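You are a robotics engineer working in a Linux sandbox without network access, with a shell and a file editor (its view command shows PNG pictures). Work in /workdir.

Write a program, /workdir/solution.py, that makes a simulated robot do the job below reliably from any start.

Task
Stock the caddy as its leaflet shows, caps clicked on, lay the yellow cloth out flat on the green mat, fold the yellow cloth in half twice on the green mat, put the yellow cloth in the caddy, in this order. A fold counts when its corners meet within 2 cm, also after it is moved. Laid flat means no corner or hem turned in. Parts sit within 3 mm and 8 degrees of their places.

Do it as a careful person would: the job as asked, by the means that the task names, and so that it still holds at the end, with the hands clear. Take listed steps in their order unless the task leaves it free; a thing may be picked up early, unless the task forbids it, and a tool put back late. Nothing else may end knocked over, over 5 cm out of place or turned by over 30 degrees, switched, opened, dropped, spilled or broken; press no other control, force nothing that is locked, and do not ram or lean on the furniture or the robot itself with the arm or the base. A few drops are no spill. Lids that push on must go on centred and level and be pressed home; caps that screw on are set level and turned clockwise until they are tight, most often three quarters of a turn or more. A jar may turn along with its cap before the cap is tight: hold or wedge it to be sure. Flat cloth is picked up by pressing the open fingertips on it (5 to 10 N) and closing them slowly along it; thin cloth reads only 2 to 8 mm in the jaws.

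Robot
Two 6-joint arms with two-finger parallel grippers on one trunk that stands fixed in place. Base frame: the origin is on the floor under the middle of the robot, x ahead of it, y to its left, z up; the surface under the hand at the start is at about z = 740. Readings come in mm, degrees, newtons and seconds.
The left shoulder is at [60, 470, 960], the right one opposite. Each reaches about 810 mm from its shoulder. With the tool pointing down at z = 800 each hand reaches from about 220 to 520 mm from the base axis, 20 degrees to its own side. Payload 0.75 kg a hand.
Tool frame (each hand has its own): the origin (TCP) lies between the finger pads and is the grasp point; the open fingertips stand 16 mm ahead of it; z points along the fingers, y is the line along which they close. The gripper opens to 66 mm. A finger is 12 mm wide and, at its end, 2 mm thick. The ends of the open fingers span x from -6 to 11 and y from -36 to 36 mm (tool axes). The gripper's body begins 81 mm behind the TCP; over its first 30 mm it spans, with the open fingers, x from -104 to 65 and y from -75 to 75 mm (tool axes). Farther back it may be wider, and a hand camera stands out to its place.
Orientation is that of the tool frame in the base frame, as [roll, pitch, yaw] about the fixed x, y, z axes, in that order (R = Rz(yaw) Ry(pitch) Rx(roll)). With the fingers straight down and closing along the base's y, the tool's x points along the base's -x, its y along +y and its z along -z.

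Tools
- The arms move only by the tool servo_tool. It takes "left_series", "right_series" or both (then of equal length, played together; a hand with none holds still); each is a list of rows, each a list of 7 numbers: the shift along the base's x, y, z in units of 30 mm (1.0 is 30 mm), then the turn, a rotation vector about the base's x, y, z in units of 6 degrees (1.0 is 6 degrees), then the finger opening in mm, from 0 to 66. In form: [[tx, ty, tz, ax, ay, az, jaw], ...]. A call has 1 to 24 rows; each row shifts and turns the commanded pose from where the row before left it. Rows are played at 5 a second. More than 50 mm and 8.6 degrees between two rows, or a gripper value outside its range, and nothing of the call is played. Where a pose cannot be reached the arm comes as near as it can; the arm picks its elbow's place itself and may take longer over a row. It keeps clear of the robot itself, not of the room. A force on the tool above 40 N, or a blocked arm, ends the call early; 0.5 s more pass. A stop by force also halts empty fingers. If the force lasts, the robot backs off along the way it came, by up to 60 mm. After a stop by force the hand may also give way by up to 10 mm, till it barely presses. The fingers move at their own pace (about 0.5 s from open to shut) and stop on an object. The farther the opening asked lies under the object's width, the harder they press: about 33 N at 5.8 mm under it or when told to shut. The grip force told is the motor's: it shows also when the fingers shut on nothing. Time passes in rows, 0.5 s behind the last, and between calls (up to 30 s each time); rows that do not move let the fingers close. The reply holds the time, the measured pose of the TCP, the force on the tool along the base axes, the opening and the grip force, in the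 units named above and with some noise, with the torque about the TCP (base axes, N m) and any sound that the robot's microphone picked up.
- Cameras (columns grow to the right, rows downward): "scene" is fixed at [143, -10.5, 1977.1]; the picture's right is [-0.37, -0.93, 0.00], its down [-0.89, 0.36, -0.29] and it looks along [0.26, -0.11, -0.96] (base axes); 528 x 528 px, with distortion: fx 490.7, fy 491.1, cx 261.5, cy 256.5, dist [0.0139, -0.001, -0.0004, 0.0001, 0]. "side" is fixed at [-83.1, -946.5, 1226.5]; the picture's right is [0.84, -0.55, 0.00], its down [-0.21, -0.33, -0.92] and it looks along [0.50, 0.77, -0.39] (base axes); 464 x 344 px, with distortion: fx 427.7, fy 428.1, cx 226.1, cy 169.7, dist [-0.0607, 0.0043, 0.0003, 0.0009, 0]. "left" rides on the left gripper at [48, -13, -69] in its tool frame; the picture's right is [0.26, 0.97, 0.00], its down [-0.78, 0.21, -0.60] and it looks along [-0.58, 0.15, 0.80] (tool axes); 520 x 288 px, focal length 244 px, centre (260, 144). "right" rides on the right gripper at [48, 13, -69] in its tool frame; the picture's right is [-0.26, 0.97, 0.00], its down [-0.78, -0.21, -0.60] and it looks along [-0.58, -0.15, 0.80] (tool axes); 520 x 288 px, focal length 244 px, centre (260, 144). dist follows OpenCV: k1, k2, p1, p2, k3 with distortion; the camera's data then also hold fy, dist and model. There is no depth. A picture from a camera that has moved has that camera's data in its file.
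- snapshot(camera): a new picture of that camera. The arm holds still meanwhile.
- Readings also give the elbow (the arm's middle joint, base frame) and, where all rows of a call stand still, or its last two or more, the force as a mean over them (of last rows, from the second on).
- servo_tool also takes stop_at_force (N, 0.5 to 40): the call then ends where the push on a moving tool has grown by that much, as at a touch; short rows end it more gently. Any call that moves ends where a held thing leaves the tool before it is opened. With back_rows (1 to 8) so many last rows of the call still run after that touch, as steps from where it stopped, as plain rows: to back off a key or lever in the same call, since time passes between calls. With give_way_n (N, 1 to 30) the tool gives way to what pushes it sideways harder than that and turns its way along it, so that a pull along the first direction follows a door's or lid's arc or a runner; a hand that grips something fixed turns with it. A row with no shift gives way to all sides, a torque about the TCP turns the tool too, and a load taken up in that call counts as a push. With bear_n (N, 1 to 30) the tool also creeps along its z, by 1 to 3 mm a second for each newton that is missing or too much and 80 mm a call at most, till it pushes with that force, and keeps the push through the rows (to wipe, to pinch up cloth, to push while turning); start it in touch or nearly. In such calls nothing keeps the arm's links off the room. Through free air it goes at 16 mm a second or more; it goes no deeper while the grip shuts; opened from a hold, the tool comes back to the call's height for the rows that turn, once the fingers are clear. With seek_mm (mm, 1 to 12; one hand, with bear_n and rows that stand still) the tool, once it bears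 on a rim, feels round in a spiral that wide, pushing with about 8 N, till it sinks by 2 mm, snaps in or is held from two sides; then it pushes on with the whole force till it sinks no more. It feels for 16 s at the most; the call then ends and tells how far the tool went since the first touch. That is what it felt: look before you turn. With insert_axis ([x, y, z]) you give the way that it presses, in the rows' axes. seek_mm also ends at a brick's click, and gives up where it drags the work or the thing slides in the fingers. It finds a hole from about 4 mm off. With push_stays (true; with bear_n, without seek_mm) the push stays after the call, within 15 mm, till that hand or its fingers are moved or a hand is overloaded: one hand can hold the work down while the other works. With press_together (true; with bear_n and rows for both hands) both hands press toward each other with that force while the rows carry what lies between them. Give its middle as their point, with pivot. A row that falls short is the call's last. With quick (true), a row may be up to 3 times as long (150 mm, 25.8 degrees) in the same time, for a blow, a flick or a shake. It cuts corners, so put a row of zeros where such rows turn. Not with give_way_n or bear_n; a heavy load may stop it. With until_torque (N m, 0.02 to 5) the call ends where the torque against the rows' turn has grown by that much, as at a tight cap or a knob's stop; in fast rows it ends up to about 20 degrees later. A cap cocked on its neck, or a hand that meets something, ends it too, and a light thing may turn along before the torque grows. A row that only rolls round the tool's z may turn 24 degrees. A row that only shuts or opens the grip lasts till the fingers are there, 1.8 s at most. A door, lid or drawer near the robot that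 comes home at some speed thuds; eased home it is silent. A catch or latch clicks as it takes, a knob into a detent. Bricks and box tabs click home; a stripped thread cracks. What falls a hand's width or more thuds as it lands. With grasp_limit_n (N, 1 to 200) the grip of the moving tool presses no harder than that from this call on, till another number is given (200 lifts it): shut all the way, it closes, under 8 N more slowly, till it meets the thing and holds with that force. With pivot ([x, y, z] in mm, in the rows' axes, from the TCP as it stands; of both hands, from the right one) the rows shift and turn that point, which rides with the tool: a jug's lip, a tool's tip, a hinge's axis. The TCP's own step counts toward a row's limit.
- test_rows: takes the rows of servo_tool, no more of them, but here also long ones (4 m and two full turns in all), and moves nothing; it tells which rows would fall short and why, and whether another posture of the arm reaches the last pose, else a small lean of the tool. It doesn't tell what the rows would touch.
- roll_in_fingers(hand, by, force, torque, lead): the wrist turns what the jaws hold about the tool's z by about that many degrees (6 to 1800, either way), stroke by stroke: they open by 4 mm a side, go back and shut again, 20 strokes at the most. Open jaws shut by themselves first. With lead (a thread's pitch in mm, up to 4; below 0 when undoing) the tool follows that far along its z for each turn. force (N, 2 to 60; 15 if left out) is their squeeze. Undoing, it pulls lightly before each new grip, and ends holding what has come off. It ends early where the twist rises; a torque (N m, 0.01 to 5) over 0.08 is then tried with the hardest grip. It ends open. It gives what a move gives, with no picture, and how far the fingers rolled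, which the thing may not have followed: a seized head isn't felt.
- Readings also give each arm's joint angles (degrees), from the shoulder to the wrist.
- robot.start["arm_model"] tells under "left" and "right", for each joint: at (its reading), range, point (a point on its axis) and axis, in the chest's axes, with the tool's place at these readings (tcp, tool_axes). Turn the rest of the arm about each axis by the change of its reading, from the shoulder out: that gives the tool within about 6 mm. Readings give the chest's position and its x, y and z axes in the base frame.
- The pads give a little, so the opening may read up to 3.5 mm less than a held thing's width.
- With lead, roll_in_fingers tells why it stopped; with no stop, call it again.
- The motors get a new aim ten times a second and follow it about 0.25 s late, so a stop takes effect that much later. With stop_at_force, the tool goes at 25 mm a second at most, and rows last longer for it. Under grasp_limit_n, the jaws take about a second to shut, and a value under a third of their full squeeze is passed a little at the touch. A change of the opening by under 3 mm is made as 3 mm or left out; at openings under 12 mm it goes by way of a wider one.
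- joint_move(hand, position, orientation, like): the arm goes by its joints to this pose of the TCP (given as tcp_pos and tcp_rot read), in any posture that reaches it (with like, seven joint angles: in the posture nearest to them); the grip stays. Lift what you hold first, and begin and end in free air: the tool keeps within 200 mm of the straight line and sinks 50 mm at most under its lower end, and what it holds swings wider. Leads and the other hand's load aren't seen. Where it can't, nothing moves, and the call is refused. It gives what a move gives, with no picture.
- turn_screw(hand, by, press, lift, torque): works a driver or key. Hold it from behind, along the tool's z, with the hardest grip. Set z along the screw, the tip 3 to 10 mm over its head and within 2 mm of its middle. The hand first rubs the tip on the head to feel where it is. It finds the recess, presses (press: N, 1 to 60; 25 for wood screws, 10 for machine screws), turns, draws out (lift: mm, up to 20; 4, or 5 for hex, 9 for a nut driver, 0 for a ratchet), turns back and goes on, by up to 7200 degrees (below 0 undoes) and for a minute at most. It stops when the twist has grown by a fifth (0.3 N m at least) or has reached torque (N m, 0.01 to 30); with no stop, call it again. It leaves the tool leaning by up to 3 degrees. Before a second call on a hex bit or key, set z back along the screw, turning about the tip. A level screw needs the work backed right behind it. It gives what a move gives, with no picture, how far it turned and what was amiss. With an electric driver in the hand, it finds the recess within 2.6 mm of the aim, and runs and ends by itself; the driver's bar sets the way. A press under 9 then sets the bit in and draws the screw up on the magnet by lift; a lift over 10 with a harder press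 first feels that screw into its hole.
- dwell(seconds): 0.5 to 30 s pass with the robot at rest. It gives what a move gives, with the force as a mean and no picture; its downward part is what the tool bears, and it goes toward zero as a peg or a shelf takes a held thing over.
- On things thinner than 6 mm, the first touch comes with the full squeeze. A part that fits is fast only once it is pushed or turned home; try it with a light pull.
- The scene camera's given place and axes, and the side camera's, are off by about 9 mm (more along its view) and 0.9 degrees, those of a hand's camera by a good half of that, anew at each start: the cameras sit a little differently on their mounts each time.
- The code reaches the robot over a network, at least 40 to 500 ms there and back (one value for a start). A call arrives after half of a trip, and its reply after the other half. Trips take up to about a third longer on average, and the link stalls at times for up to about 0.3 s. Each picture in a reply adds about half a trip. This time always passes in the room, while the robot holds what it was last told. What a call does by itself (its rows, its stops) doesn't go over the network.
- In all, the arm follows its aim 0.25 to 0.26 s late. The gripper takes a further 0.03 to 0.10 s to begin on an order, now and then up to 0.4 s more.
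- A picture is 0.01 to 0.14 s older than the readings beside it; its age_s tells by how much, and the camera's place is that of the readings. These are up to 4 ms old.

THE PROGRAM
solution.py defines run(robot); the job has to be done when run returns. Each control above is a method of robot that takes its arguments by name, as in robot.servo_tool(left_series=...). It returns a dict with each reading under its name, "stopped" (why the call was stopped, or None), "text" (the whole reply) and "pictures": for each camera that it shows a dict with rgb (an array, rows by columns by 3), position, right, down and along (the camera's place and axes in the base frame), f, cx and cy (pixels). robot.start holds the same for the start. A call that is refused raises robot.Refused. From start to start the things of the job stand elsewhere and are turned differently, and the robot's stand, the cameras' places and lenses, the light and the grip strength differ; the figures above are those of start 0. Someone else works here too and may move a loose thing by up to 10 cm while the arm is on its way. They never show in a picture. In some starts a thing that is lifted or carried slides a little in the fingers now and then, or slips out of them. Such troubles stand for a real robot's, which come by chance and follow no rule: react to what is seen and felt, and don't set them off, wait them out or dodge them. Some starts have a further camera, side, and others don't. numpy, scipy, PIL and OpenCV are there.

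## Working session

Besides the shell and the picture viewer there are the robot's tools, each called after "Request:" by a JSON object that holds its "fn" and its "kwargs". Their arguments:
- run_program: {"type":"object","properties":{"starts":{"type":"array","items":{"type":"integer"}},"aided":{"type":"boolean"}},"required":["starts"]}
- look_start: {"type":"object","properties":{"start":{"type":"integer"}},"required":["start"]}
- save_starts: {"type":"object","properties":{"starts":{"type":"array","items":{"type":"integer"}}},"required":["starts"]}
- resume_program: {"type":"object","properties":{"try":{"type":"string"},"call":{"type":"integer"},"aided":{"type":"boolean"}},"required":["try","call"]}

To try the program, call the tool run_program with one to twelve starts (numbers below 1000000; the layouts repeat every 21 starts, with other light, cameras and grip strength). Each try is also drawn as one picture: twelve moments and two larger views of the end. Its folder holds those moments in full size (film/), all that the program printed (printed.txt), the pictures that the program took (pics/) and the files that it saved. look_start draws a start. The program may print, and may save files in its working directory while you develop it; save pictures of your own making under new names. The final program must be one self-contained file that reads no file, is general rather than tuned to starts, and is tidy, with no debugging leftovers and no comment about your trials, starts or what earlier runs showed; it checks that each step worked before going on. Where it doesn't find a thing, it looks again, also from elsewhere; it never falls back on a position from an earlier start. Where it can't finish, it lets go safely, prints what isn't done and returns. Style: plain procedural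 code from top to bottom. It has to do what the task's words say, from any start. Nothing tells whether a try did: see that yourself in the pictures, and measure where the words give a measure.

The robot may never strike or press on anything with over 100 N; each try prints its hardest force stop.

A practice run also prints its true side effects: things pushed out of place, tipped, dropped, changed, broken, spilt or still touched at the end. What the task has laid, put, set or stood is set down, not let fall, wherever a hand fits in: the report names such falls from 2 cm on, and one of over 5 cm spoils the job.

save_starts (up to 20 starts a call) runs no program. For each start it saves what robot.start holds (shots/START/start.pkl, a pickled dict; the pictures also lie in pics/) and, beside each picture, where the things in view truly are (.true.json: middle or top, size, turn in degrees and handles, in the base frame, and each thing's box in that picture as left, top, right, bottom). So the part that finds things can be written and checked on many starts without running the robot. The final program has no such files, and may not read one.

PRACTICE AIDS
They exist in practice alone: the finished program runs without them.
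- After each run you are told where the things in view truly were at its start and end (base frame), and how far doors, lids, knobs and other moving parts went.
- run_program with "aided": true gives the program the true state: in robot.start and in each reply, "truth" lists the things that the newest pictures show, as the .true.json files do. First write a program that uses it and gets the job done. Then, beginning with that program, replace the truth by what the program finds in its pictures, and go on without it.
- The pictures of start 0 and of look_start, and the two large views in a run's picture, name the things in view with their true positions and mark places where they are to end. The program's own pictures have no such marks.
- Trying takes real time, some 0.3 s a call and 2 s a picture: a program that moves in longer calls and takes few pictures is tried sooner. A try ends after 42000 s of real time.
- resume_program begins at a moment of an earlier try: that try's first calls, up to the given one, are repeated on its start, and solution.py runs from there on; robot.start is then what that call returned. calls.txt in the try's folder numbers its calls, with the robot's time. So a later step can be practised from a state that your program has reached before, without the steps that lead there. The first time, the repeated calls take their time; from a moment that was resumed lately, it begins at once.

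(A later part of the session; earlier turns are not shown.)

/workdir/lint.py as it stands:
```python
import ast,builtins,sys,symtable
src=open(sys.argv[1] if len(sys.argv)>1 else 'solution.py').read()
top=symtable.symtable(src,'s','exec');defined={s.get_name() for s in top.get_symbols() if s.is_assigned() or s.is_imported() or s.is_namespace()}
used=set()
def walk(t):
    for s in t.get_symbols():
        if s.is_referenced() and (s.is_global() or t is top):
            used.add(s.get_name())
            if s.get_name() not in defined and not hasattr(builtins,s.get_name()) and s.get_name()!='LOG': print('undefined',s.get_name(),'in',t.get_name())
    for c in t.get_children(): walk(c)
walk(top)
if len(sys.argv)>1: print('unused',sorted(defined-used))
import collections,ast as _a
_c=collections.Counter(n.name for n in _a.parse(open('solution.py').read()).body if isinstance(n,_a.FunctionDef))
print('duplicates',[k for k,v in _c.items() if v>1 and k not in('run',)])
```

Request:
{"fn": "run_program", "kwargs": {"starts": [152,153,154,155,156,157,158,159,160,161]}}

```text
start 152: the program ran to its end; ended at 884 s after 506 calls; force stops 0; side effects: none; picture: runs/081_start152/film.png
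truly, at the start (base frame, mm): blue spray bottle middle [294.0, 38.0, 793.0], turned -24.0 degrees; swab tube middle [456.0, -414.0, 781.0], turned 94.0 degrees; yellow dusting brush middle [314.0, -206.0, 785.0], turned -88.0 degrees; red air puffer middle [491.0, -79.0, 796.0], turned 46.0 degrees; orange spray cap middle [314.0, -79.0, 752.0], turned -86.0 degrees; green swab lid middle [362.0, -398.0, 748.0], turned -97.0 degrees; yellow cloth middle [481.0, 24.0, 758.0], its own corners [[432.0, 59.0, 741.0], [399.0, -10.0, 747.0], [594.0, -38.0, 741.0], [481.0, 83.0, 748.0]], 28% lying open; green mat top [574.0, 15.0, 740.0], turned -90.0 degrees; caddy top [471.0, -260.0, 744.0], turned -90.0 degrees; white cleaning caddy middle [500.0, -260.0, 754.0], turned -90.0 degrees
truly, at the end (base frame, mm): blue spray bottle middle [600.0, -190.0, 797.0], turned -57.0 degrees; swab tube middle [601.0, -238.0, 785.0], turned 147.0 degrees; yellow dusting brush middle [600.0, -281.0, 789.0], turned -90.0 degrees; red air puffer middle [600.0, -328.0, 800.0], turned 53.0 degrees; orange spray cap middle [600.0, -190.0, 842.0], turned -66.0 degrees; green swab lid middle [601.0, -238.0, 824.0], turned 13.0 degrees; yellow cloth middle [482.0, -271.0, 748.0], its own corners [[558.0, -208.0, 747.0], [556.0, -212.0, 745.0], [563.0, -214.0, 752.0], [561.0, -208.0, 750.0]], 27% lying open; green mat top [574.0, 15.0, 740.0], turned -90.0 degrees; caddy top [469.0, -260.0, 744.0], turned -90.0 degrees; brass thumb nut middle [357.0, -570.0, 750.0], turned -90.0 degrees; finned aluminium block middle [447.0, -598.0, 757.0], turned -86.0 degrees; burnt processor middle [262.0, -583.0, 755.0], turned -90.0 degrees; brass thumb nut middle [357.0, -626.0, 750.0], turned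 -90.0 degrees; pink chip rest middle [262.0, -583.0, 746.0], turned -90.0 degrees; white cleaning caddy middle [498.0, -260.0, 754.0], turned -90.0 degrees; white data lead middle [392.0, 722.0, 743.0]
The bottle is in its place.
The tube is in its place.
The brush is in its place.
The puffer is in its place.
The lid is in its place.
The cap is in its place.
The cloth lies flat, with its corners within 7 mm of a square's.
Fold 1 lies flush; its edges are straight within 5 mm.
Fold 2 lies flush; its edges are straight within 8 mm.
The top corner shows 8 mm from the others; 20 mm will do in this view.
The top corner shows 10 mm from the others; 28 mm will do in this view.
Fold 2 lies flush; its edges are straight within 7 mm.
The top corner shows 9 mm from the others; 20 mm will do in this view.
The top corner shows 14 mm from the others; 28 mm will do in this view.
The caddy is stocked, and the cloth lies folded in it.

start 153: the program ran to its end; ended at 2789 s after 1421 calls; force stops 0; side effects: none; picture: runs/081_start153/film.png
truly, at the start (base frame, mm): blue spray bottle middle [288.0, -202.0, 793.0], turned -95.0 degrees; swab tube middle [374.0, -412.0, 781.0], turned -82.0 degrees; yellow dusting brush middle [292.0, -328.0, 785.0], turned -67.0 degrees; red air puffer middle [394.0, -41.0, 796.0], turned -152.0 degrees; orange spray cap middle [329.0, -424.0, 752.0], turned -143.0 degrees; green swab lid middle [361.0, -104.0, 748.0], turned 57.0 degrees; yellow cloth middle [506.0, 65.0, 756.0], its own corners [[463.0, 108.0, 741.0], [424.0, 38.0, 754.0], [586.0, -8.0, 741.0], [534.0, 128.0, 742.0]], 29% lying open; green mat top [574.0, 15.0, 740.0], turned -90.0 degrees; caddy top [471.0, -260.0, 744.0], turned -90.0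 degrees; white cleaning caddy middle [500.0, -260.0, 754.0], turned -90.0 degrees; brass thumb nut middle [357.0, -570.0, 750.0], turned -90.0 degrees; caddy leaflet middle [764.0, -210.0, 873.0], turned -95.0 degrees; finned aluminium block middle [447.0, -598.0, 757.0], turned -86.0 degrees; pink chip rest middle [262.0, -583.0, 746.0], turned -90.0 degrees; brass thumb nut middle [357.0, -626.0, 750.0], turned -90.0 degrees
truly, at the end (base frame, mm): blue spray bottle middle [602.0, -189.0, 797.0], turned -56.0 degrees; swab tube middle [602.0, -238.0, 785.0], turned 11.0 degrees; yellow dusting brush middle [601.0, -280.0, 789.0], turned -89.0 degrees; red air puffer middle [601.0, -327.0, 800.0], turned -159.0 degrees; orange spray cap middle [602.0, -189.0, 842.0], turned -50.0 degrees; green swab lid middle [602.0, -238.0, 824.0], turned 125.0 degrees; yellow cloth middle [475.0, -269.0, 749.0], its own corners [[550.0, -207.0, 754.0], [547.0, -206.0, 745.0], [548.0, -203.0, 747.0], [551.0, -208.0, 749.0]], 26% lying open; green mat top [574.0, 15.0, 740.0], turned -90.0 degrees; caddy top [470.0, -260.0, 744.0], turned -90.0 degrees; brass thumb nut middle [357.0, -570.0, 750.0], turned -90.0 degrees; finned aluminium block middle [447.0, -598.0, 757.0], turned -86.0 degrees; brass thumb nut middle [357.0, -626.0, 750.0], turned -90.0 degrees; burnt processor middle [262.0, -583.0, 755.0], turned -90.0 degrees; pink chip rest middle [262.0, -583.0, 746.0], turned -90.0 degrees; white cleaning caddy middle [499.0, -260.0, 754.0], turned -90.0 degrees; white data lead middle [392.0, 722.0, 743.0]
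The bottle is in its place.
The tube is in its place.
The brush is in its place.
The puffer is in its place.
The lid is in its place.
The cap is in its place.
The cloth lies flat, with its corners within 8 mm of a square's.
Fold 1 lies flush; its edges are straight within 4 mm.
Fold 2 is askew; its edges are straight within 18 mm.
The cloth is laid out anew.
The cloth lies flat, with its corners within 6 mm of a square's.
Fold 1 lies flush; its edges are straight within 6 mm.
Fold 2 is askew; its edges are straight within 23 mm.
The cloth is laid out anew.
The cloth lies flat, with its corners within 6 mm of a square's.
Fold 1 lies flush; its edges are straight within 3 mm.
Fold 1 lies flush; its edges are straight within 4 mm.
Fold 2 lies flush; its edges are straight within 8 mm.
The top corner shows 31 mm from the others; 20 mm will do in this view.
The cloth is laid out anew.
The cloth lies flat, with its corners within 5 mm of a square's.
Fold 1 lies flush; its edges are straight within 5 mm.
Fold 2 lies flush; its edges are straight within 11 mm.
The top corner shows 3 mm from the others; 21 mm will do in this view.
The top corner shows 5 mm from the others; 28 mm will do in this view.
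Fold 2 lies flush; its edges are straight within 8 mm.
The top corner shows 8 mm from the others; 21 mm will do in this view.
The top corner shows 10 mm from the others; 28 mm will do in this view.
The caddy is stocked, and the cloth lies folded in it.

start 154: the program ran to its end; ended at 725 s after 478 calls; force stops 0; side effects: none; picture: runs/081_start154/film.png
truly, at the start (base frame, mm): blue spray bottle middle [301.0, -373.0, 793.0], turned -42.0 degrees; swab tube middle [459.0, -466.0, 781.0], turned 52.0 degrees; yellow dusting brush middle [287.0, -252.0, 785.0], turned -85.0 degrees; red air puffer middle [358.0, 7.0, 796.0], turned 175.0 degrees; orange spray cap middle [387.0, -417.0, 752.0], turned 33.0 degrees; green swab lid middle [330.0, -227.0, 748.0], turned -19.0 degrees; yellow cloth middle [488.0, 7.0, 757.0], its own corners [[452.0, 72.0, 741.0], [431.0, -51.0, 750.0], [536.0, -79.0, 741.0], [547.0, 57.0, 741.0]], 30% lying open; green mat top [574.0, 15.0, 740.0], turned -90.0 degrees; caddy top [471.0, -260.0, 744.0], turned -90.0 degrees
truly, at the end (base frame, mm): blue spray bottle middle [601.0, -190.0, 797.0], turned 25.0 degrees; swab tube middle [602.0, -238.0, 785.0], turned 123.0 degrees; yellow dusting brush middle [601.0, -280.0, 789.0], turned -91.0 degrees; red air puffer middle [601.0, -327.0, 800.0], turned 165.0 degrees; orange spray cap middle [601.0, -190.0, 842.0], turned -19.0 degrees; green swab lid middle [602.0, -238.0, 824.0], turned 58.0 degrees; yellow cloth middle [481.0, -262.0, 749.0], its own corners [[559.0, -210.0, 745.0], [560.0, -206.0, 746.0], [559.0, -194.0, 746.0], [553.0, -201.0, 749.0]], 26% lying open; green mat top [574.0, 15.0, 740.0], turned -90.0 degrees;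 caddy top [471.0, -260.0, 744.0], turned -90.0 degrees; brass thumb nut middle [357.0, -570.0, 750.0], turned -90.0 degrees; finned aluminium block middle [447.0, -598.0, 757.0], turned -86.0 degrees; burnt processor middle [262.0, -583.0, 755.0], turned -90.0 degrees; brass thumb nut middle [357.0, -626.0, 750.0], turned -90.0 degrees; pink chip rest middle [262.0, -583.0, 746.0], turned -90.0 degrees; white cleaning caddy middle [500.0, -260.0, 754.0], turned -90.0 degrees; white data lead middle [392.0, 722.0, 743.0]
The bottle is in its place.
The tube is in its place.
The brush is in its place.
The puffer is in its place.
The lid is in its place.
The cap is in its place.
The cloth lies flat, with its corners within 5 mm of a square's.
Fold 1 lies flush; its edges are straight within 6 mm.
Fold 2 lies flush; its edges are straight within 11 mm.
The top corner shows 16 mm from the others; 20 mm will do in this view.
The top corner shows 15 mm from the others; 28 mm will do in this view.
Fold 2 lies flush; its edges are straight within 6 mm.
The top corner shows 15 mm from the others; 20 mm will do in this view.
The top corner shows 16 mm from the others; 28 mm will do in this view.
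The caddy is stocked, and the cloth lies folded in it.

start 155: the program ran to its end; ended at 1866 s after 1118 calls; force stops 0; side effects: none; picture: runs/081_start155/film.png
truly, at the start (base frame, mm): blue spray bottle middle [304.0, -392.0, 793.0], turned -68.0 degrees; swab tube middle [377.0, -478.0, 781.0], turned 148.0 degrees; yellow dusting brush middle [289.0, -313.0, 785.0], turned -108.0 degrees; red air puffer middle [422.0, -72.0, 796.0], turned 39.0 degrees; orange spray cap middle [476.0, -424.0, 752.0], turned -19.0 degrees; green swab lid middle [325.0, -156.0, 748.0], turned -5.0 degrees; yellow cloth middle [438.0, 36.0, 756.0], its own corners [[408.0, 76.0, 741.0], [354.0, 34.0, 748.0], [512.0, -73.0, 741.0], [478.0, 84.0, 746.0]], 26% lying open; green mat top [574.0, 16.0, 740.0], turned -90.0 degrees; caddy top [471.0, -260.0, 744.0], turned -90.0 degrees; white cleaning caddy middle [500.0, -260.0, 754.0], turned -90.0 degrees
truly, at the end (base frame, mm): blue spray bottle middle [600.0, -190.0, 797.0], turned 3.0 degrees; swab tube middle [602.0, -238.0, 785.0], turned -102.0 degrees; yellow dusting brush middle [601.0, -280.0, 789.0], turned -88.0 degrees; red air puffer middle [601.0, -327.0, 800.0], turned 36.0 degrees; orange spray cap middle [600.0, -190.0, 842.0], turned 65.0 degrees; green swab lid middle [602.0, -238.0, 824.0], turned 80.0 degrees; yellow cloth middle [468.0, -267.0, 749.0], its own corners [[546.0, -209.0, 749.0], [551.0, -210.0, 757.0], [548.0, -217.0, 757.0], [548.0, -211.0, 745.0]], 26% lying open; green mat top [574.0, 16.0, 740.0], turned -90.0 degrees; caddy top [470.0, -260.0, 744.0], turned -90.0 degrees; brass thumb nut middle [357.0, -570.0, 750.0], turned -90.0 degrees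; finned aluminium block middle [447.0, -598.0, 757.0], turned -86.0 degrees; brass thumb nut middle [357.0, -626.0, 750.0], turned -90.0 degrees; burnt processor middle [262.0, -583.0, 755.0], turned -90.0 degrees; pink chip rest middle [262.0, -583.0, 746.0], turned -90.0 degrees; white cleaning caddy middle [499.0, -260.0, 754.0], turned -90.0 degrees; white data lead middle [392.0, 722.0, 743.0]
The bottle is in its place.
The tube is in its place.
The brush is in its place.
The puffer is in its place.
The lid is in its place.
The cap is in its place.
The cloth lies flat, with its corners within 5 mm of a square's.
Fold 1 lies flush; its edges are straight within 4 mm.
Fold 2 is askew; its edges are straight within 14 mm.
The cloth is laid out anew.
The cloth lies flat, with its corners within 7 mm of a square's.
Fold 1 lies flush; its edges are straight within 7 mm.
Fold 2 lies flush; its edges are straight within 9 mm.
The top corner shows 74 mm from the others; 20 mm will do in this view.
The cloth is laid out anew.
The cloth lies flat, with its corners within 7 mm of a square's.
Fold 1 lies flush; its edges are straight within 7 mm.
Fold 2 lies flush; its edges are straight within 9 mm.
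The top corner shows 12 mm from the others; 20 mm will do in this view.
The top corner shows 12 mm from the others; 28 mm will do in this view.
Fold 2 lies flush; its edges are straight within 7 mm.
The top corner shows 17 mm from the others; 20 mm will do in this view.
The top corner shows 19 mm from the others; 28 mm will do in this view.
The caddy is stocked, and the cloth lies folded in it.

start 156: the program ran to its end; ended at 2916 s after 1753 calls; force stops 0; side effects: none; picture: runs/081_start156/film.png
truly, at the start (base frame, mm): blue spray bottle middle [396.0, 22.0, 793.0], turned 56.0 degrees; swab tube middle [385.0, -441.0, 781.0], turned -100.0 degrees; yellow dusting brush middle [298.0, -293.0, 785.0], turned -74.0 degrees; red air puffer middle [264.0, 6.0, 796.0], turned 122.0 degrees; orange spray cap middle [295.0, -77.0, 752.0], turned 175.0 degrees; green swab lid middle [300.0, -350.0, 748.0], turned 98.0 degrees; yellow cloth middle [485.0, -70.0, 756.0], its own corners [[438.0, -37.0, 741.0], [412.0, -107.0, 745.0], [594.0, -115.0, 741.0], [481.0, 3.0, 743.0]], 28% lying open; green mat top [574.0, 16.0, 740.0], turned -90.0 degrees; caddy top [471.0, -260.0, 744.0], turned -90.0 degrees; white cleaning caddy middle [500.0, -260.0, 754.0], turned -90.0 degrees
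truly, at the end (base frame, mm): blue spray bottle middle [602.0, -189.0, 797.0], turned 30.0 degrees; swab tube middle [602.0, -237.0, 785.0], turned -13.0 degrees; yellow dusting brush middle [601.0, -279.0, 789.0], turned -90.0 degrees; red air puffer middle [601.0, -327.0, 800.0], turned 100.0 degrees; orange spray cap middle [602.0, -189.0, 842.0], turned -169.0 degrees; green swab lid middle [602.0, -237.0, 824.0], turned -138.0 degrees; yellow cloth middle [402.0, 22.0, 745.0], its own corners [[527.0, 22.0, 743.0], [326.0, 165.0, 745.0], [285.0, -64.0, 741.0], [532.0, -121.0, 752.0]], 69% lying open; green mat top [574.0, 16.0, 740.0], turned -90.0 degrees; caddy top [471.0, -259.0, 744.0], turned -90.0 degrees; brass thumb nut middle [357.0, -570.0, 750.0], turned -90.0 degrees; finned aluminium block middle [447.0, -598.0, 757.0], turned -86.0 degrees; brass thumb nut middle [357.0, -626.0, 750.0], turned -90.0 degrees; burnt processor middle [262.0, -583.0, 755.0], turned -90.0 degrees; pink chip rest middle [262.0, -583.0, 746.0], turned -90.0 degrees; white cleaning caddy middle [500.0, -259.0, 754.0], turned -90.0 degrees; white data lead middle [392.0, 722.0, 743.0]
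The bottle is in its place.
The tube is in its place.
The brush is in its place.
The puffer is in its place.
The lid is in its place.
The cap is in its place.
The cloth lies flat, with its corners within 6 mm of a square's.
Fold 1 lies flush; its edges are straight within 7 mm.
Fold 2 lies flush; its edges are straight within 13 mm.
The top corner shows 33 mm from the others; 20 mm will do in this view.
The cloth is laid out anew.
The cloth lies flat, with its corners within 8 mm of a square's.
Fold 1 is askew; its edges are straight within 16 mm.
The cloth is laid out anew.
The cloth lies flat, with its corners within 6 mm of a square's.
Fold 1 lies flush; its edges are straight within 5 mm.
Fold 2 is askew; its edges are straight within 10 mm.
The cloth is laid out anew.
The cloth lies flat, with its corners within 6 mm of a square's.
Fold 1 lies flush; its edges are straight within 6 mm.
Fold 2 is askew; its edges are straight within 8 mm.
The cloth is laid out anew.
Not finished: TEST CAP reached at 4798 real seconds. Not done: cloth.

start 157: the program ran to its end; ended at 622 s after 438 calls; force stops 0; side effects: none; picture: runs/081_start157/film.png
truly, at the start (base frame, mm): blue spray bottle middle [306.0, -173.0, 793.0], turned -172.0 degrees; swab tube middle [393.0, -449.0, 781.0], turned -26.0 degrees; yellow dusting brush middle [291.0, -296.0, 785.0], turned -95.0 degrees; red air puffer middle [392.0, -38.0, 796.0], turned 162.0 degrees; orange spray cap middle [290.0, 63.0, 752.0], turned 79.0 degrees; green swab lid middle [281.0, -230.0, 748.0], turned 47.0 degrees; yellow cloth middle [424.0, 20.0, 758.0], its own corners [[393.0, 67.0, 741.0], [338.0, 8.0, 763.0], [504.0, -44.0, 741.0], [445.0, 79.0, 744.0]], 26% lying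 open; green mat top [574.0, 15.0, 740.0], turned -90.0 degrees; caddy top [471.0, -260.0, 744.0], turned -90.0 degrees; white cleaning caddy middle [500.0, -260.0, 754.0], turned -90.0 degrees
truly, at the end (base frame, mm): blue spray bottle middle [603.0, -190.0, 797.0], turned -150.0 degrees; swab tube middle [602.0, -238.0, 785.0], turned 55.0 degrees; yellow dusting brush middle [602.0, -280.0, 789.0], turned -92.0 degrees; red air puffer middle [601.0, -327.0, 800.0], turned 147.0 degrees; orange spray cap middle [603.0, -190.0, 842.0], turned 41.0 degrees; green swab lid middle [602.0, -238.0, 824.0], turned 132.0 degrees; yellow cloth middle [482.0, -275.0, 748.0], its own corners [[559.0, -214.0, 752.0], [558.0, -210.0, 748.0], [557.0, -210.0, 747.0], [557.0, -214.0, 745.0]], 26% lying open; green mat top [574.0, 15.0, 740.0], turned -90.0 degrees; caddy top [471.0, -260.0, 744.0], turned -90.0 degrees; brass thumb nut middle [357.0, -570.0, 750.0], turned -90.0 degrees; finned aluminium block middle [447.0, -598.0, 757.0], turned -86.0 degrees; brass thumb nut middle [357.0, -626.0, 750.0], turned -90.0 degrees; burnt processor middle [262.0, -583.0, 755.0], turned -90.0 degrees; pink chip rest middle [262.0, -583.0, 746.0], turned -90.0 degrees; white cleaning caddy middle [500.0, -260.0, 754.0], turned -90.0 degrees; black clamp bar middle [257.0, -768.0, 744.0], turned -88.0 degrees
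The bottle is in its place.
The tube is in its place.
The brush is in its place.
The puffer is in its place.
The lid is in its place.
The cap is in its place.
The cloth lies flat, with its corners within 5 mm of a square's.
Fold 1 lies flush; its edges are straight within 5 mm.
Fold 2 lies flush; its edges are straight within 9 mm.
The top corner shows 4 mm from the others; 20 mm will do in this view.
The top corner shows 11 mm from the others; 28 mm will do in this view.
Fold 2 lies flush; its edges are straight within 7 mm.
The top corner shows 9 mm from the others; 20 mm will do in this view.
The top corner shows 13 mm from the others; 28 mm will do in this view.
The caddy is stocked, and the cloth lies folded in it.

start 158: the program ran to its end; ended at 2931 s after 1734 calls; force stops 2, the hardest at 40 N; side effects: none; picture: runs/081_start158/film.png
truly, at the start (base frame, mm): blue spray bottle middle [450.0, 74.0, 793.0], turned 150.0 degrees; swab tube middle [314.0, -292.0, 781.0], turned -127.0 degrees; yellow dusting brush middle [338.0, -154.0, 785.0], turned -86.0 degrees; red air puffer middle [304.0, -84.0, 796.0], turned 10.0 degrees; orange spray cap middle [395.0, -321.0, 752.0], turned 42.0 degrees; green swab lid middle [393.0, -373.0, 748.0], turned -87.0 degrees; yellow cloth middle [474.0, 16.0, 760.0], its own corners [[421.0, 87.0, 741.0], [416.0, -20.0, 741.0], [573.0, -9.0, 741.0], [467.0, 85.0, 751.0]], 26% lying open; green mat top [574.0, 115.0, 740.0], turned -90.0 degrees; caddy top [471.0, -160.0, 744.0], turned -90.0 degrees; white cleaning caddy middle [500.0, -160.0, 754.0], turned -90.0 degrees
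truly, at the end (base frame, mm): blue spray bottle middle [600.0, -91.0, 797.0], turned 95.0 degrees; swab tube middle [600.0, -138.0, 785.0], turned -57.0 degrees; yellow dusting brush middle [600.0, -181.0, 789.0], turned -88.0 degrees; red air puffer middle [599.0, -228.0, 800.0], turned -33.0 degrees; orange spray cap middle [600.0, -91.0, 842.0], turned 128.0 degrees; green swab lid middle [600.0, -138.0, 824.0], turned -113.0 degrees; yellow cloth middle [485.0, -177.0, 749.0], its own corners [[559.0, -116.0, 761.0], [560.0, -112.0, 750.0], [562.0, -114.0, 749.0], [560.0, -120.0, 745.0]], 26% lying open; green mat top [574.0, 115.0, 740.0], turned -90.0 degrees; caddy top [469.0, -160.0, 744.0], turned -90.0 degrees; brass thumb nut middle [357.0, -470.0, 750.0], turned -90.0 degrees; brass thumb nut middle [357.0, -526.0, 750.0], turned -90.0 degrees; finned aluminium block middle [447.0, -498.0, 757.0], turned -86.0 degrees; burnt processor middle [262.0, -483.0, 755.0], turned -90.0 degrees; pink chip rest middle [262.0, -483.0, 746.0], turned -90.0 degrees; black clamp bar middle [257.0, -668.0, 744.0], turned -88.0 degrees; test board leaflet middle [676.0, -688.0, 873.0], turned -90.0 degrees
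The bottle is in its place.
The tube is in its place.
The brush is in its place.
The puffer is in its place.
The lid is in its place.
The cap is in its place.
The cloth lies flat, with its corners within 5 mm of a square's.
Fold 1 lies flush; its edges are straight within 6 mm.
Fold 2 is askew; its edges are straight within 28 mm.
The cloth is laid out anew.
The cloth lies flat, with its corners within 8 mm of a square's.
Fold 1 lies flush; its edges are straight within 5 mm.
Fold 2 lies flush; its edges are straight within 9 mm.
The top corner shows 14 mm from the others; 20 mm will do in this view.
The top corner shows 17 mm from the others; 28 mm will do in this view.
Fold 2 is askew; its edges are straight within 16 mm.
The cloth is laid out anew.
The cloth lies flat, with its corners within 8 mm of a square's.
Fold 1 lies flush; its edges are straight within 6 mm.
Fold 2 lies flush; its edges are straight within 8 mm.
The top corner shows 5 mm from the others; 21 mm will do in this view.
The top corner shows 11 mm from the others; 28 mm will do in this view.
Fold 2 lies flush; its edges are straight within 6 mm.
The top corner shows 6 mm from the others; 21 mm will do in this view.
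The top corner shows 13 mm from the others; 28 mm will do in this view.
The caddy is stocked, and the cloth lies folded in it.

start 159: the program ran to its end; ended at 743 s after 424 calls; force stops 0; side effects: none; picture: runs/081_start159/film.png
truly, at the start (base frame, mm): blue spray bottle middle [410.0, -90.0, 793.0], turned 69.0 degrees; swab tube middle [346.0, -409.0, 781.0], turned -90.0 degrees; yellow dusting brush middle [307.0, -273.0, 785.0], turned -76.0 degrees; red air puffer middle [365.0, -24.0, 796.0], turned -150.0 degrees; orange spray cap middle [503.0, -436.0, 752.0], turned 130.0 degrees; green swab lid middle [315.0, -329.0, 748.0], turned 45.0 degrees; yellow cloth middle [445.0, 11.0, 755.0], its own corners [[409.0, 76.0, 741.0], [324.0, 26.0, 748.0], [550.0, -56.0, 741.0], [471.0, 78.0, 741.0]], 32% lying open; green mat top [574.0, 15.0, 740.0], turned -90.0 degrees; caddy top [471.0, -260.0, 744.0], turned -90.0 degrees; white cleaning caddy middle [500.0, -260.0, 754.0], turned -90.0 degrees
truly, at the end (base frame, mm): blue spray bottle middle [601.0, -190.0, 797.0], turned 50.0 degrees; swab tube middle [602.0, -237.0, 785.0], turned 3.0 degrees; yellow dusting brush middle [601.0, -279.0, 789.0], turned -91.0 degrees; red air puffer middle [601.0, -327.0, 800.0], turned -159.0 degrees; orange spray cap middle [601.0, -190.0, 842.0], turned 79.0 degrees; green swab lid middle [602.0, -237.0, 824.0], turned 0.0 degrees; yellow cloth middle [483.0, -269.0, 748.0], its own corners [[557.0, -206.0, 746.0], [557.0, -207.0, 745.0], [556.0, -211.0, 754.0], [559.0, -205.0, 748.0]], 27% lying open; green mat top [574.0, 15.0, 740.0], turned -90.0 degrees; caddy top [471.0, -260.0, 744.0], turned -90.0 degrees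; brass thumb nut middle [357.0, -570.0, 750.0], turned -90.0 degrees; finned aluminium block middle [447.0, -598.0, 757.0], turned -86.0 degrees; brass thumb nut middle [357.0, -626.0, 750.0], turned -90.0 degrees; burnt processor middle [262.0, -583.0, 755.0], turned -90.0 degrees; pink chip rest middle [262.0, -583.0, 746.0], turned -90.0 degrees; white cleaning caddy middle [500.0, -260.0, 754.0], turned -90.0 degrees; white data lead middle [392.0, 722.0, 743.0]
The bottle is in its place.
The tube is in its place.
The brush is in its place.
The puffer is in its place.
The lid is in its place.
The cap is in its place.
The cloth lies flat, with its corners within 7 mm of a square's.
Fold 1 lies flush; its edges are straight within 7 mm.
Fold 2 lies flush; its edges are straight within 6 mm.
The top corner shows 14 mm from the others; 20 mm will do in this view.
The top corner shows 16 mm from the others; 28 mm will do in this view.
Fold 2 lies flush; its edges are straight within 6 mm.
The top corner shows 10 mm from the others; 20 mm will do in this view.
The top corner shows 12 mm from the others; 28 mm will do in this view.
The caddy is stocked, and the cloth lies folded in it.

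start 160: the program ran to its end; ended at 1538 s after 848 calls; force stops 0; side effects: none; picture: runs/081_start160/film.png
truly, at the start (base frame, mm): blue spray bottle middle [504.0, 33.0, 793.0], turned 24.0 degrees; swab tube middle [326.0, -223.0, 781.0], turned 152.0 degrees; yellow dusting brush middle [424.0, -403.0, 785.0], turned -61.0 degrees; red air puffer middle [382.0, -82.0, 796.0], turned 68.0 degrees; orange spray cap middle [317.0, -281.0, 752.0], turned 93.0 degrees; green swab lid middle [374.0, -415.0, 748.0], turned -58.0 degrees; yellow cloth middle [426.0, 8.0, 758.0], its own corners [[401.0, 60.0, 741.0], [340.0, 4.0, 748.0], [508.0, -81.0, 741.0], [476.0, 65.0, 763.0]], 27% lying open; green mat top [574.0, 15.0, 740.0], turned -90.0 degrees; caddy top [471.0, -260.0, 744.0], turned -90.0 degrees; white cleaning caddy middle [500.0, -260.0, 754.0], turned -90.0 degrees; caddy leaflet middle [753.0, -246.0, 873.0], turned -90.0 degrees
truly, at the end (base frame, mm): blue spray bottle middle [600.0, -190.0, 797.0], turned -9.0 degrees; swab tube middle [600.0, -237.0, 785.0], turned -161.0 degrees; yellow dusting brush middle [600.0, -279.0, 789.0], turned 92.0 degrees; red air puffer middle [602.0, -328.0, 800.0], turned 77.0 degrees; orange spray cap middle [600.0, -190.0, 842.0], turned 162.0 degrees; green swab lid middle [600.0, -237.0, 824.0], turned 67.0 degrees; yellow cloth middle [473.0, -269.0, 749.0], its own corners [[550.0, -214.0, 755.0], [547.0, -207.0, 745.0], [550.0, -207.0, 746.0], [546.0, -201.0, 745.0]], 26% lying open; green mat top [574.0, 15.0, 740.0], turned -90.0 degrees; caddy top [470.0, -261.0, 744.0], turned -90.0 degrees; brass thumb nut middle [357.0, -570.0, 750.0], turned -90.0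 degrees; finned aluminium block middle [447.0, -598.0, 757.0], turned -86.0 degrees; brass thumb nut middle [357.0, -626.0, 750.0], turned -90.0 degrees; burnt processor middle [262.0, -583.0, 755.0], turned -90.0 degrees; pink chip rest middle [262.0, -583.0, 746.0], turned -90.0 degrees; white cleaning caddy middle [499.0, -261.0, 754.0], turned -90.0 degrees; white data lead middle [392.0, 722.0, 743.0]
The bottle is in its place.
The tube is in its place.
The brush is in its place.
The puffer is in its place.
The lid is in its place.
The cap is in its place.
The cloth lies flat, with its corners within 6 mm of a square's.
Fold 1 lies flush; its edges are straight within 7 mm.
Fold 2 lies flush; its edges are straight within 12 mm.
The top corner shows 16 mm from the others; 20 mm will do in this view.
The top corner shows 21 mm from the others; 28 mm will do in this view.
Fold 2 is askew; its edges are straight within 9 mm.
The cloth is laid out anew.
The cloth lies flat, with its corners within 8 mm of a square's.
Fold 1 lies flush; its edges are straight within 6 mm.
Fold 2 lies flush; its edges are straight within 6 mm.
The top corner shows 18 mm from the others; 20 mm will do in this view.
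The top corner shows 21 mm from the others; 28 mm will do in this view.
Fold 2 lies flush; its edges are straight within 9 mm.
The top corner shows 19 mm from the others; 20 mm will do in this view.
The top corner shows 22 mm from the others; 28 mm will do in this view.
The caddy is stocked, and the cloth lies folded in it.

start 161: the program ran to its end; ended at 2575 s after 1405 calls; force stops 0; side effects: none; picture: runs/081_start161/film.png
truly, at the start (base frame, mm): blue spray bottle middle [425.0, 45.0, 793.0], turned 40.0 degrees; swab tube middle [318.0, -75.0, 781.0], turned 54.0 degrees; yellow dusting brush middle [323.0, -283.0, 785.0], turned -76.0 degrees; red air puffer middle [293.0, 7.0, 796.0], turned -171.0 degrees; orange spray cap middle [468.0, -402.0, 752.0], turned -161.0 degrees; green swab lid middle [326.0, -382.0, 748.0], turned -177.0 degrees; yellow cloth middle [555.0, -43.0, 755.0], its own corners [[517.0, -2.0, 741.0], [476.0, -64.0, 754.0], [645.0, -127.0, 741.0], [594.0, 7.0, 743.0]], 26% lying open; green mat top [574.0, 15.0, 740.0], turned -90.0 degrees; caddy top [471.0, -260.0, 744.0], turned -90.0 degrees; white cleaning caddy middle [500.0, -260.0, 754.0], turned -90.0 degrees
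truly, at the end (base frame, mm): blue spray bottle middle [602.0, -190.0, 797.0], turned 17.0 degrees; swab tube middle [602.0, -238.0, 785.0], turned 40.0 degrees; yellow dusting brush middle [601.0, -280.0, 789.0], turned -90.0 degrees; red air puffer middle [601.0, -328.0, 800.0], turned 170.0 degrees; orange spray cap middle [602.0, -190.0, 842.0], turned 162.0 degrees; green swab lid middle [602.0, -238.0, 824.0], turned 134.0 degrees; yellow cloth middle [448.0, 35.0, 742.0], its own corners [[305.0, -119.0, 741.0], [304.0, 165.0, 741.0], [592.0, 180.0, 747.0], [600.0, -100.0, 746.0]], 95% lying open; green mat top [574.0, 15.0, 740.0], turned -90.0 degrees; caddy top [471.0, -260.0, 744.0], turned -90.0 degrees; brass thumb nut middle [357.0, -570.0, 750.0], turned -90.0 degrees; finned aluminium block middle [447.0, -598.0, 757.0], turned -86.0 degrees; brass thumb nut middle [357.0, -626.0, 750.0], turned -90.0 degrees; burnt processor middle [262.0, -583.0, 755.0], turned -90.0 degrees; pink chip rest middle [262.0, -583.0, 746.0], turned -90.0 degrees; white cleaning caddy middle [500.0, -260.0, 754.0], turned -90.0 degrees; white data lead middle [392.0, 722.0, 743.0]
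The bottle is in its place.
The tube is in its place.
The brush is in its place.
The puffer is in its place.
The lid is in its place.
The cap is in its place.
The cloth lies flat, with its corners within 5 mm of a square's.
Fold 1 lies flush; its edges are straight within 3 mm.
Fold 2 lies flush; its edges are straight within 7 mm.
The top corner shows 23 mm from the others; 20 mm will do in this view.
The cloth is laid out anew.
The cloth lies flat, with its corners within 5 mm of a square's.
Fold 1 lies flush; its edges are straight within 7 mm.
Fold 2 is askew; its edges are straight within 32 mm.
The cloth is laid out anew.
The cloth lies flat, with its corners within 7 mm of a square's.
Fold 1 is askew; its edges are straight within 8 mm.
The cloth is laid out anew.
The cloth lies flat, with its corners within 4 mm of a square's.
Fold 1 lies flush; its edges are straight within 6 mm.
Fold 2 lies flush; its edges are straight within 10 mm.
The top corner shows 32 mm from the others; 20 mm will do in this view.
The cloth is laid out anew.
Not finished: TEST CAP reached at 4953 real seconds. Not done: cloth.
```

```bash
cd /workdir && cp sol_081.py solution.py && rm -f clock.tmp
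python3 lint.py solution.py; echo "leftovers: $(grep -cE 'dbg|TEST CAP|clock|truth|open\(|pickle|# dev' solution.py)"; grep -nE 'dbg|TEST CAP|clock|truth|open\(|pickle|# dev' solution.py
echo "diff against the file that ran:"; diff solution.py runs/081_start152/solution.py
python3 - <<'E'
import numpy as np
C={152:[[558,-208,747],[556,-212,745],[563,-214,752],[561,-208,750]],153:[[550,-207,754],[547,-206,745],[548,-203,747],[551,-208,749]],
154:[[559,-210,745],[560,-206,746],[559,-194,746],[553,-201,749]],155:[[546,-209,749],[551,-210,757],[548,-217,757],[548,-211,745]],
157:[[559,-214,752],[558,-210,748],[557,-210,747],[557,-214,745]],158:[[559,-116,761],[560,-112,750],[562,-114,749],[560,-120,745]],
159:[[557,-206,746],[557,-207,745],[556,-211,754],[559,-205,748]],160:[[550,-214,755],[547,-207,745],[550,-207,746],[546,-201,745]]}
for k,c in C.items():
    c=np.array(c,float); print(k,round(np.linalg.norm(c[:,None]-c,axis=2).max(),1),end='; ')
E
echo
```

```text
unused ['run']
duplicates []
leftovers: 2
1561:    """Points 2 mm apart round the cloth, anticlockwise."""
1582:    """The corners, anticlockwise, of the four straight sides that fit an outline, and how far each lies off it."""
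diff against the file that ran:
2455a2456,2466
> 
> 
> import os, time
> def _clocks():
>     with open("clock.tmp", "w") as f: f.write("x")
>     return np.array([time.time(), os.stat("clock.tmp").st_mtime])
> _T0, _find_cloth = _clocks(), find_cloth
> def find_cloth(*a, **k):
>     if (_clocks() - _T0).max() > 4950 or elapsed() > 2900:
>         raise Stuck("TEST CAP reached at %d real seconds" % (_clocks() - _T0).max())
>     return _find_cloth(*a, **k)
152 10.1; 153 9.5; 154 16.0; 155 13.4; 157 7.3; 158 16.5; 159 9.9; 160 16.9; 
```

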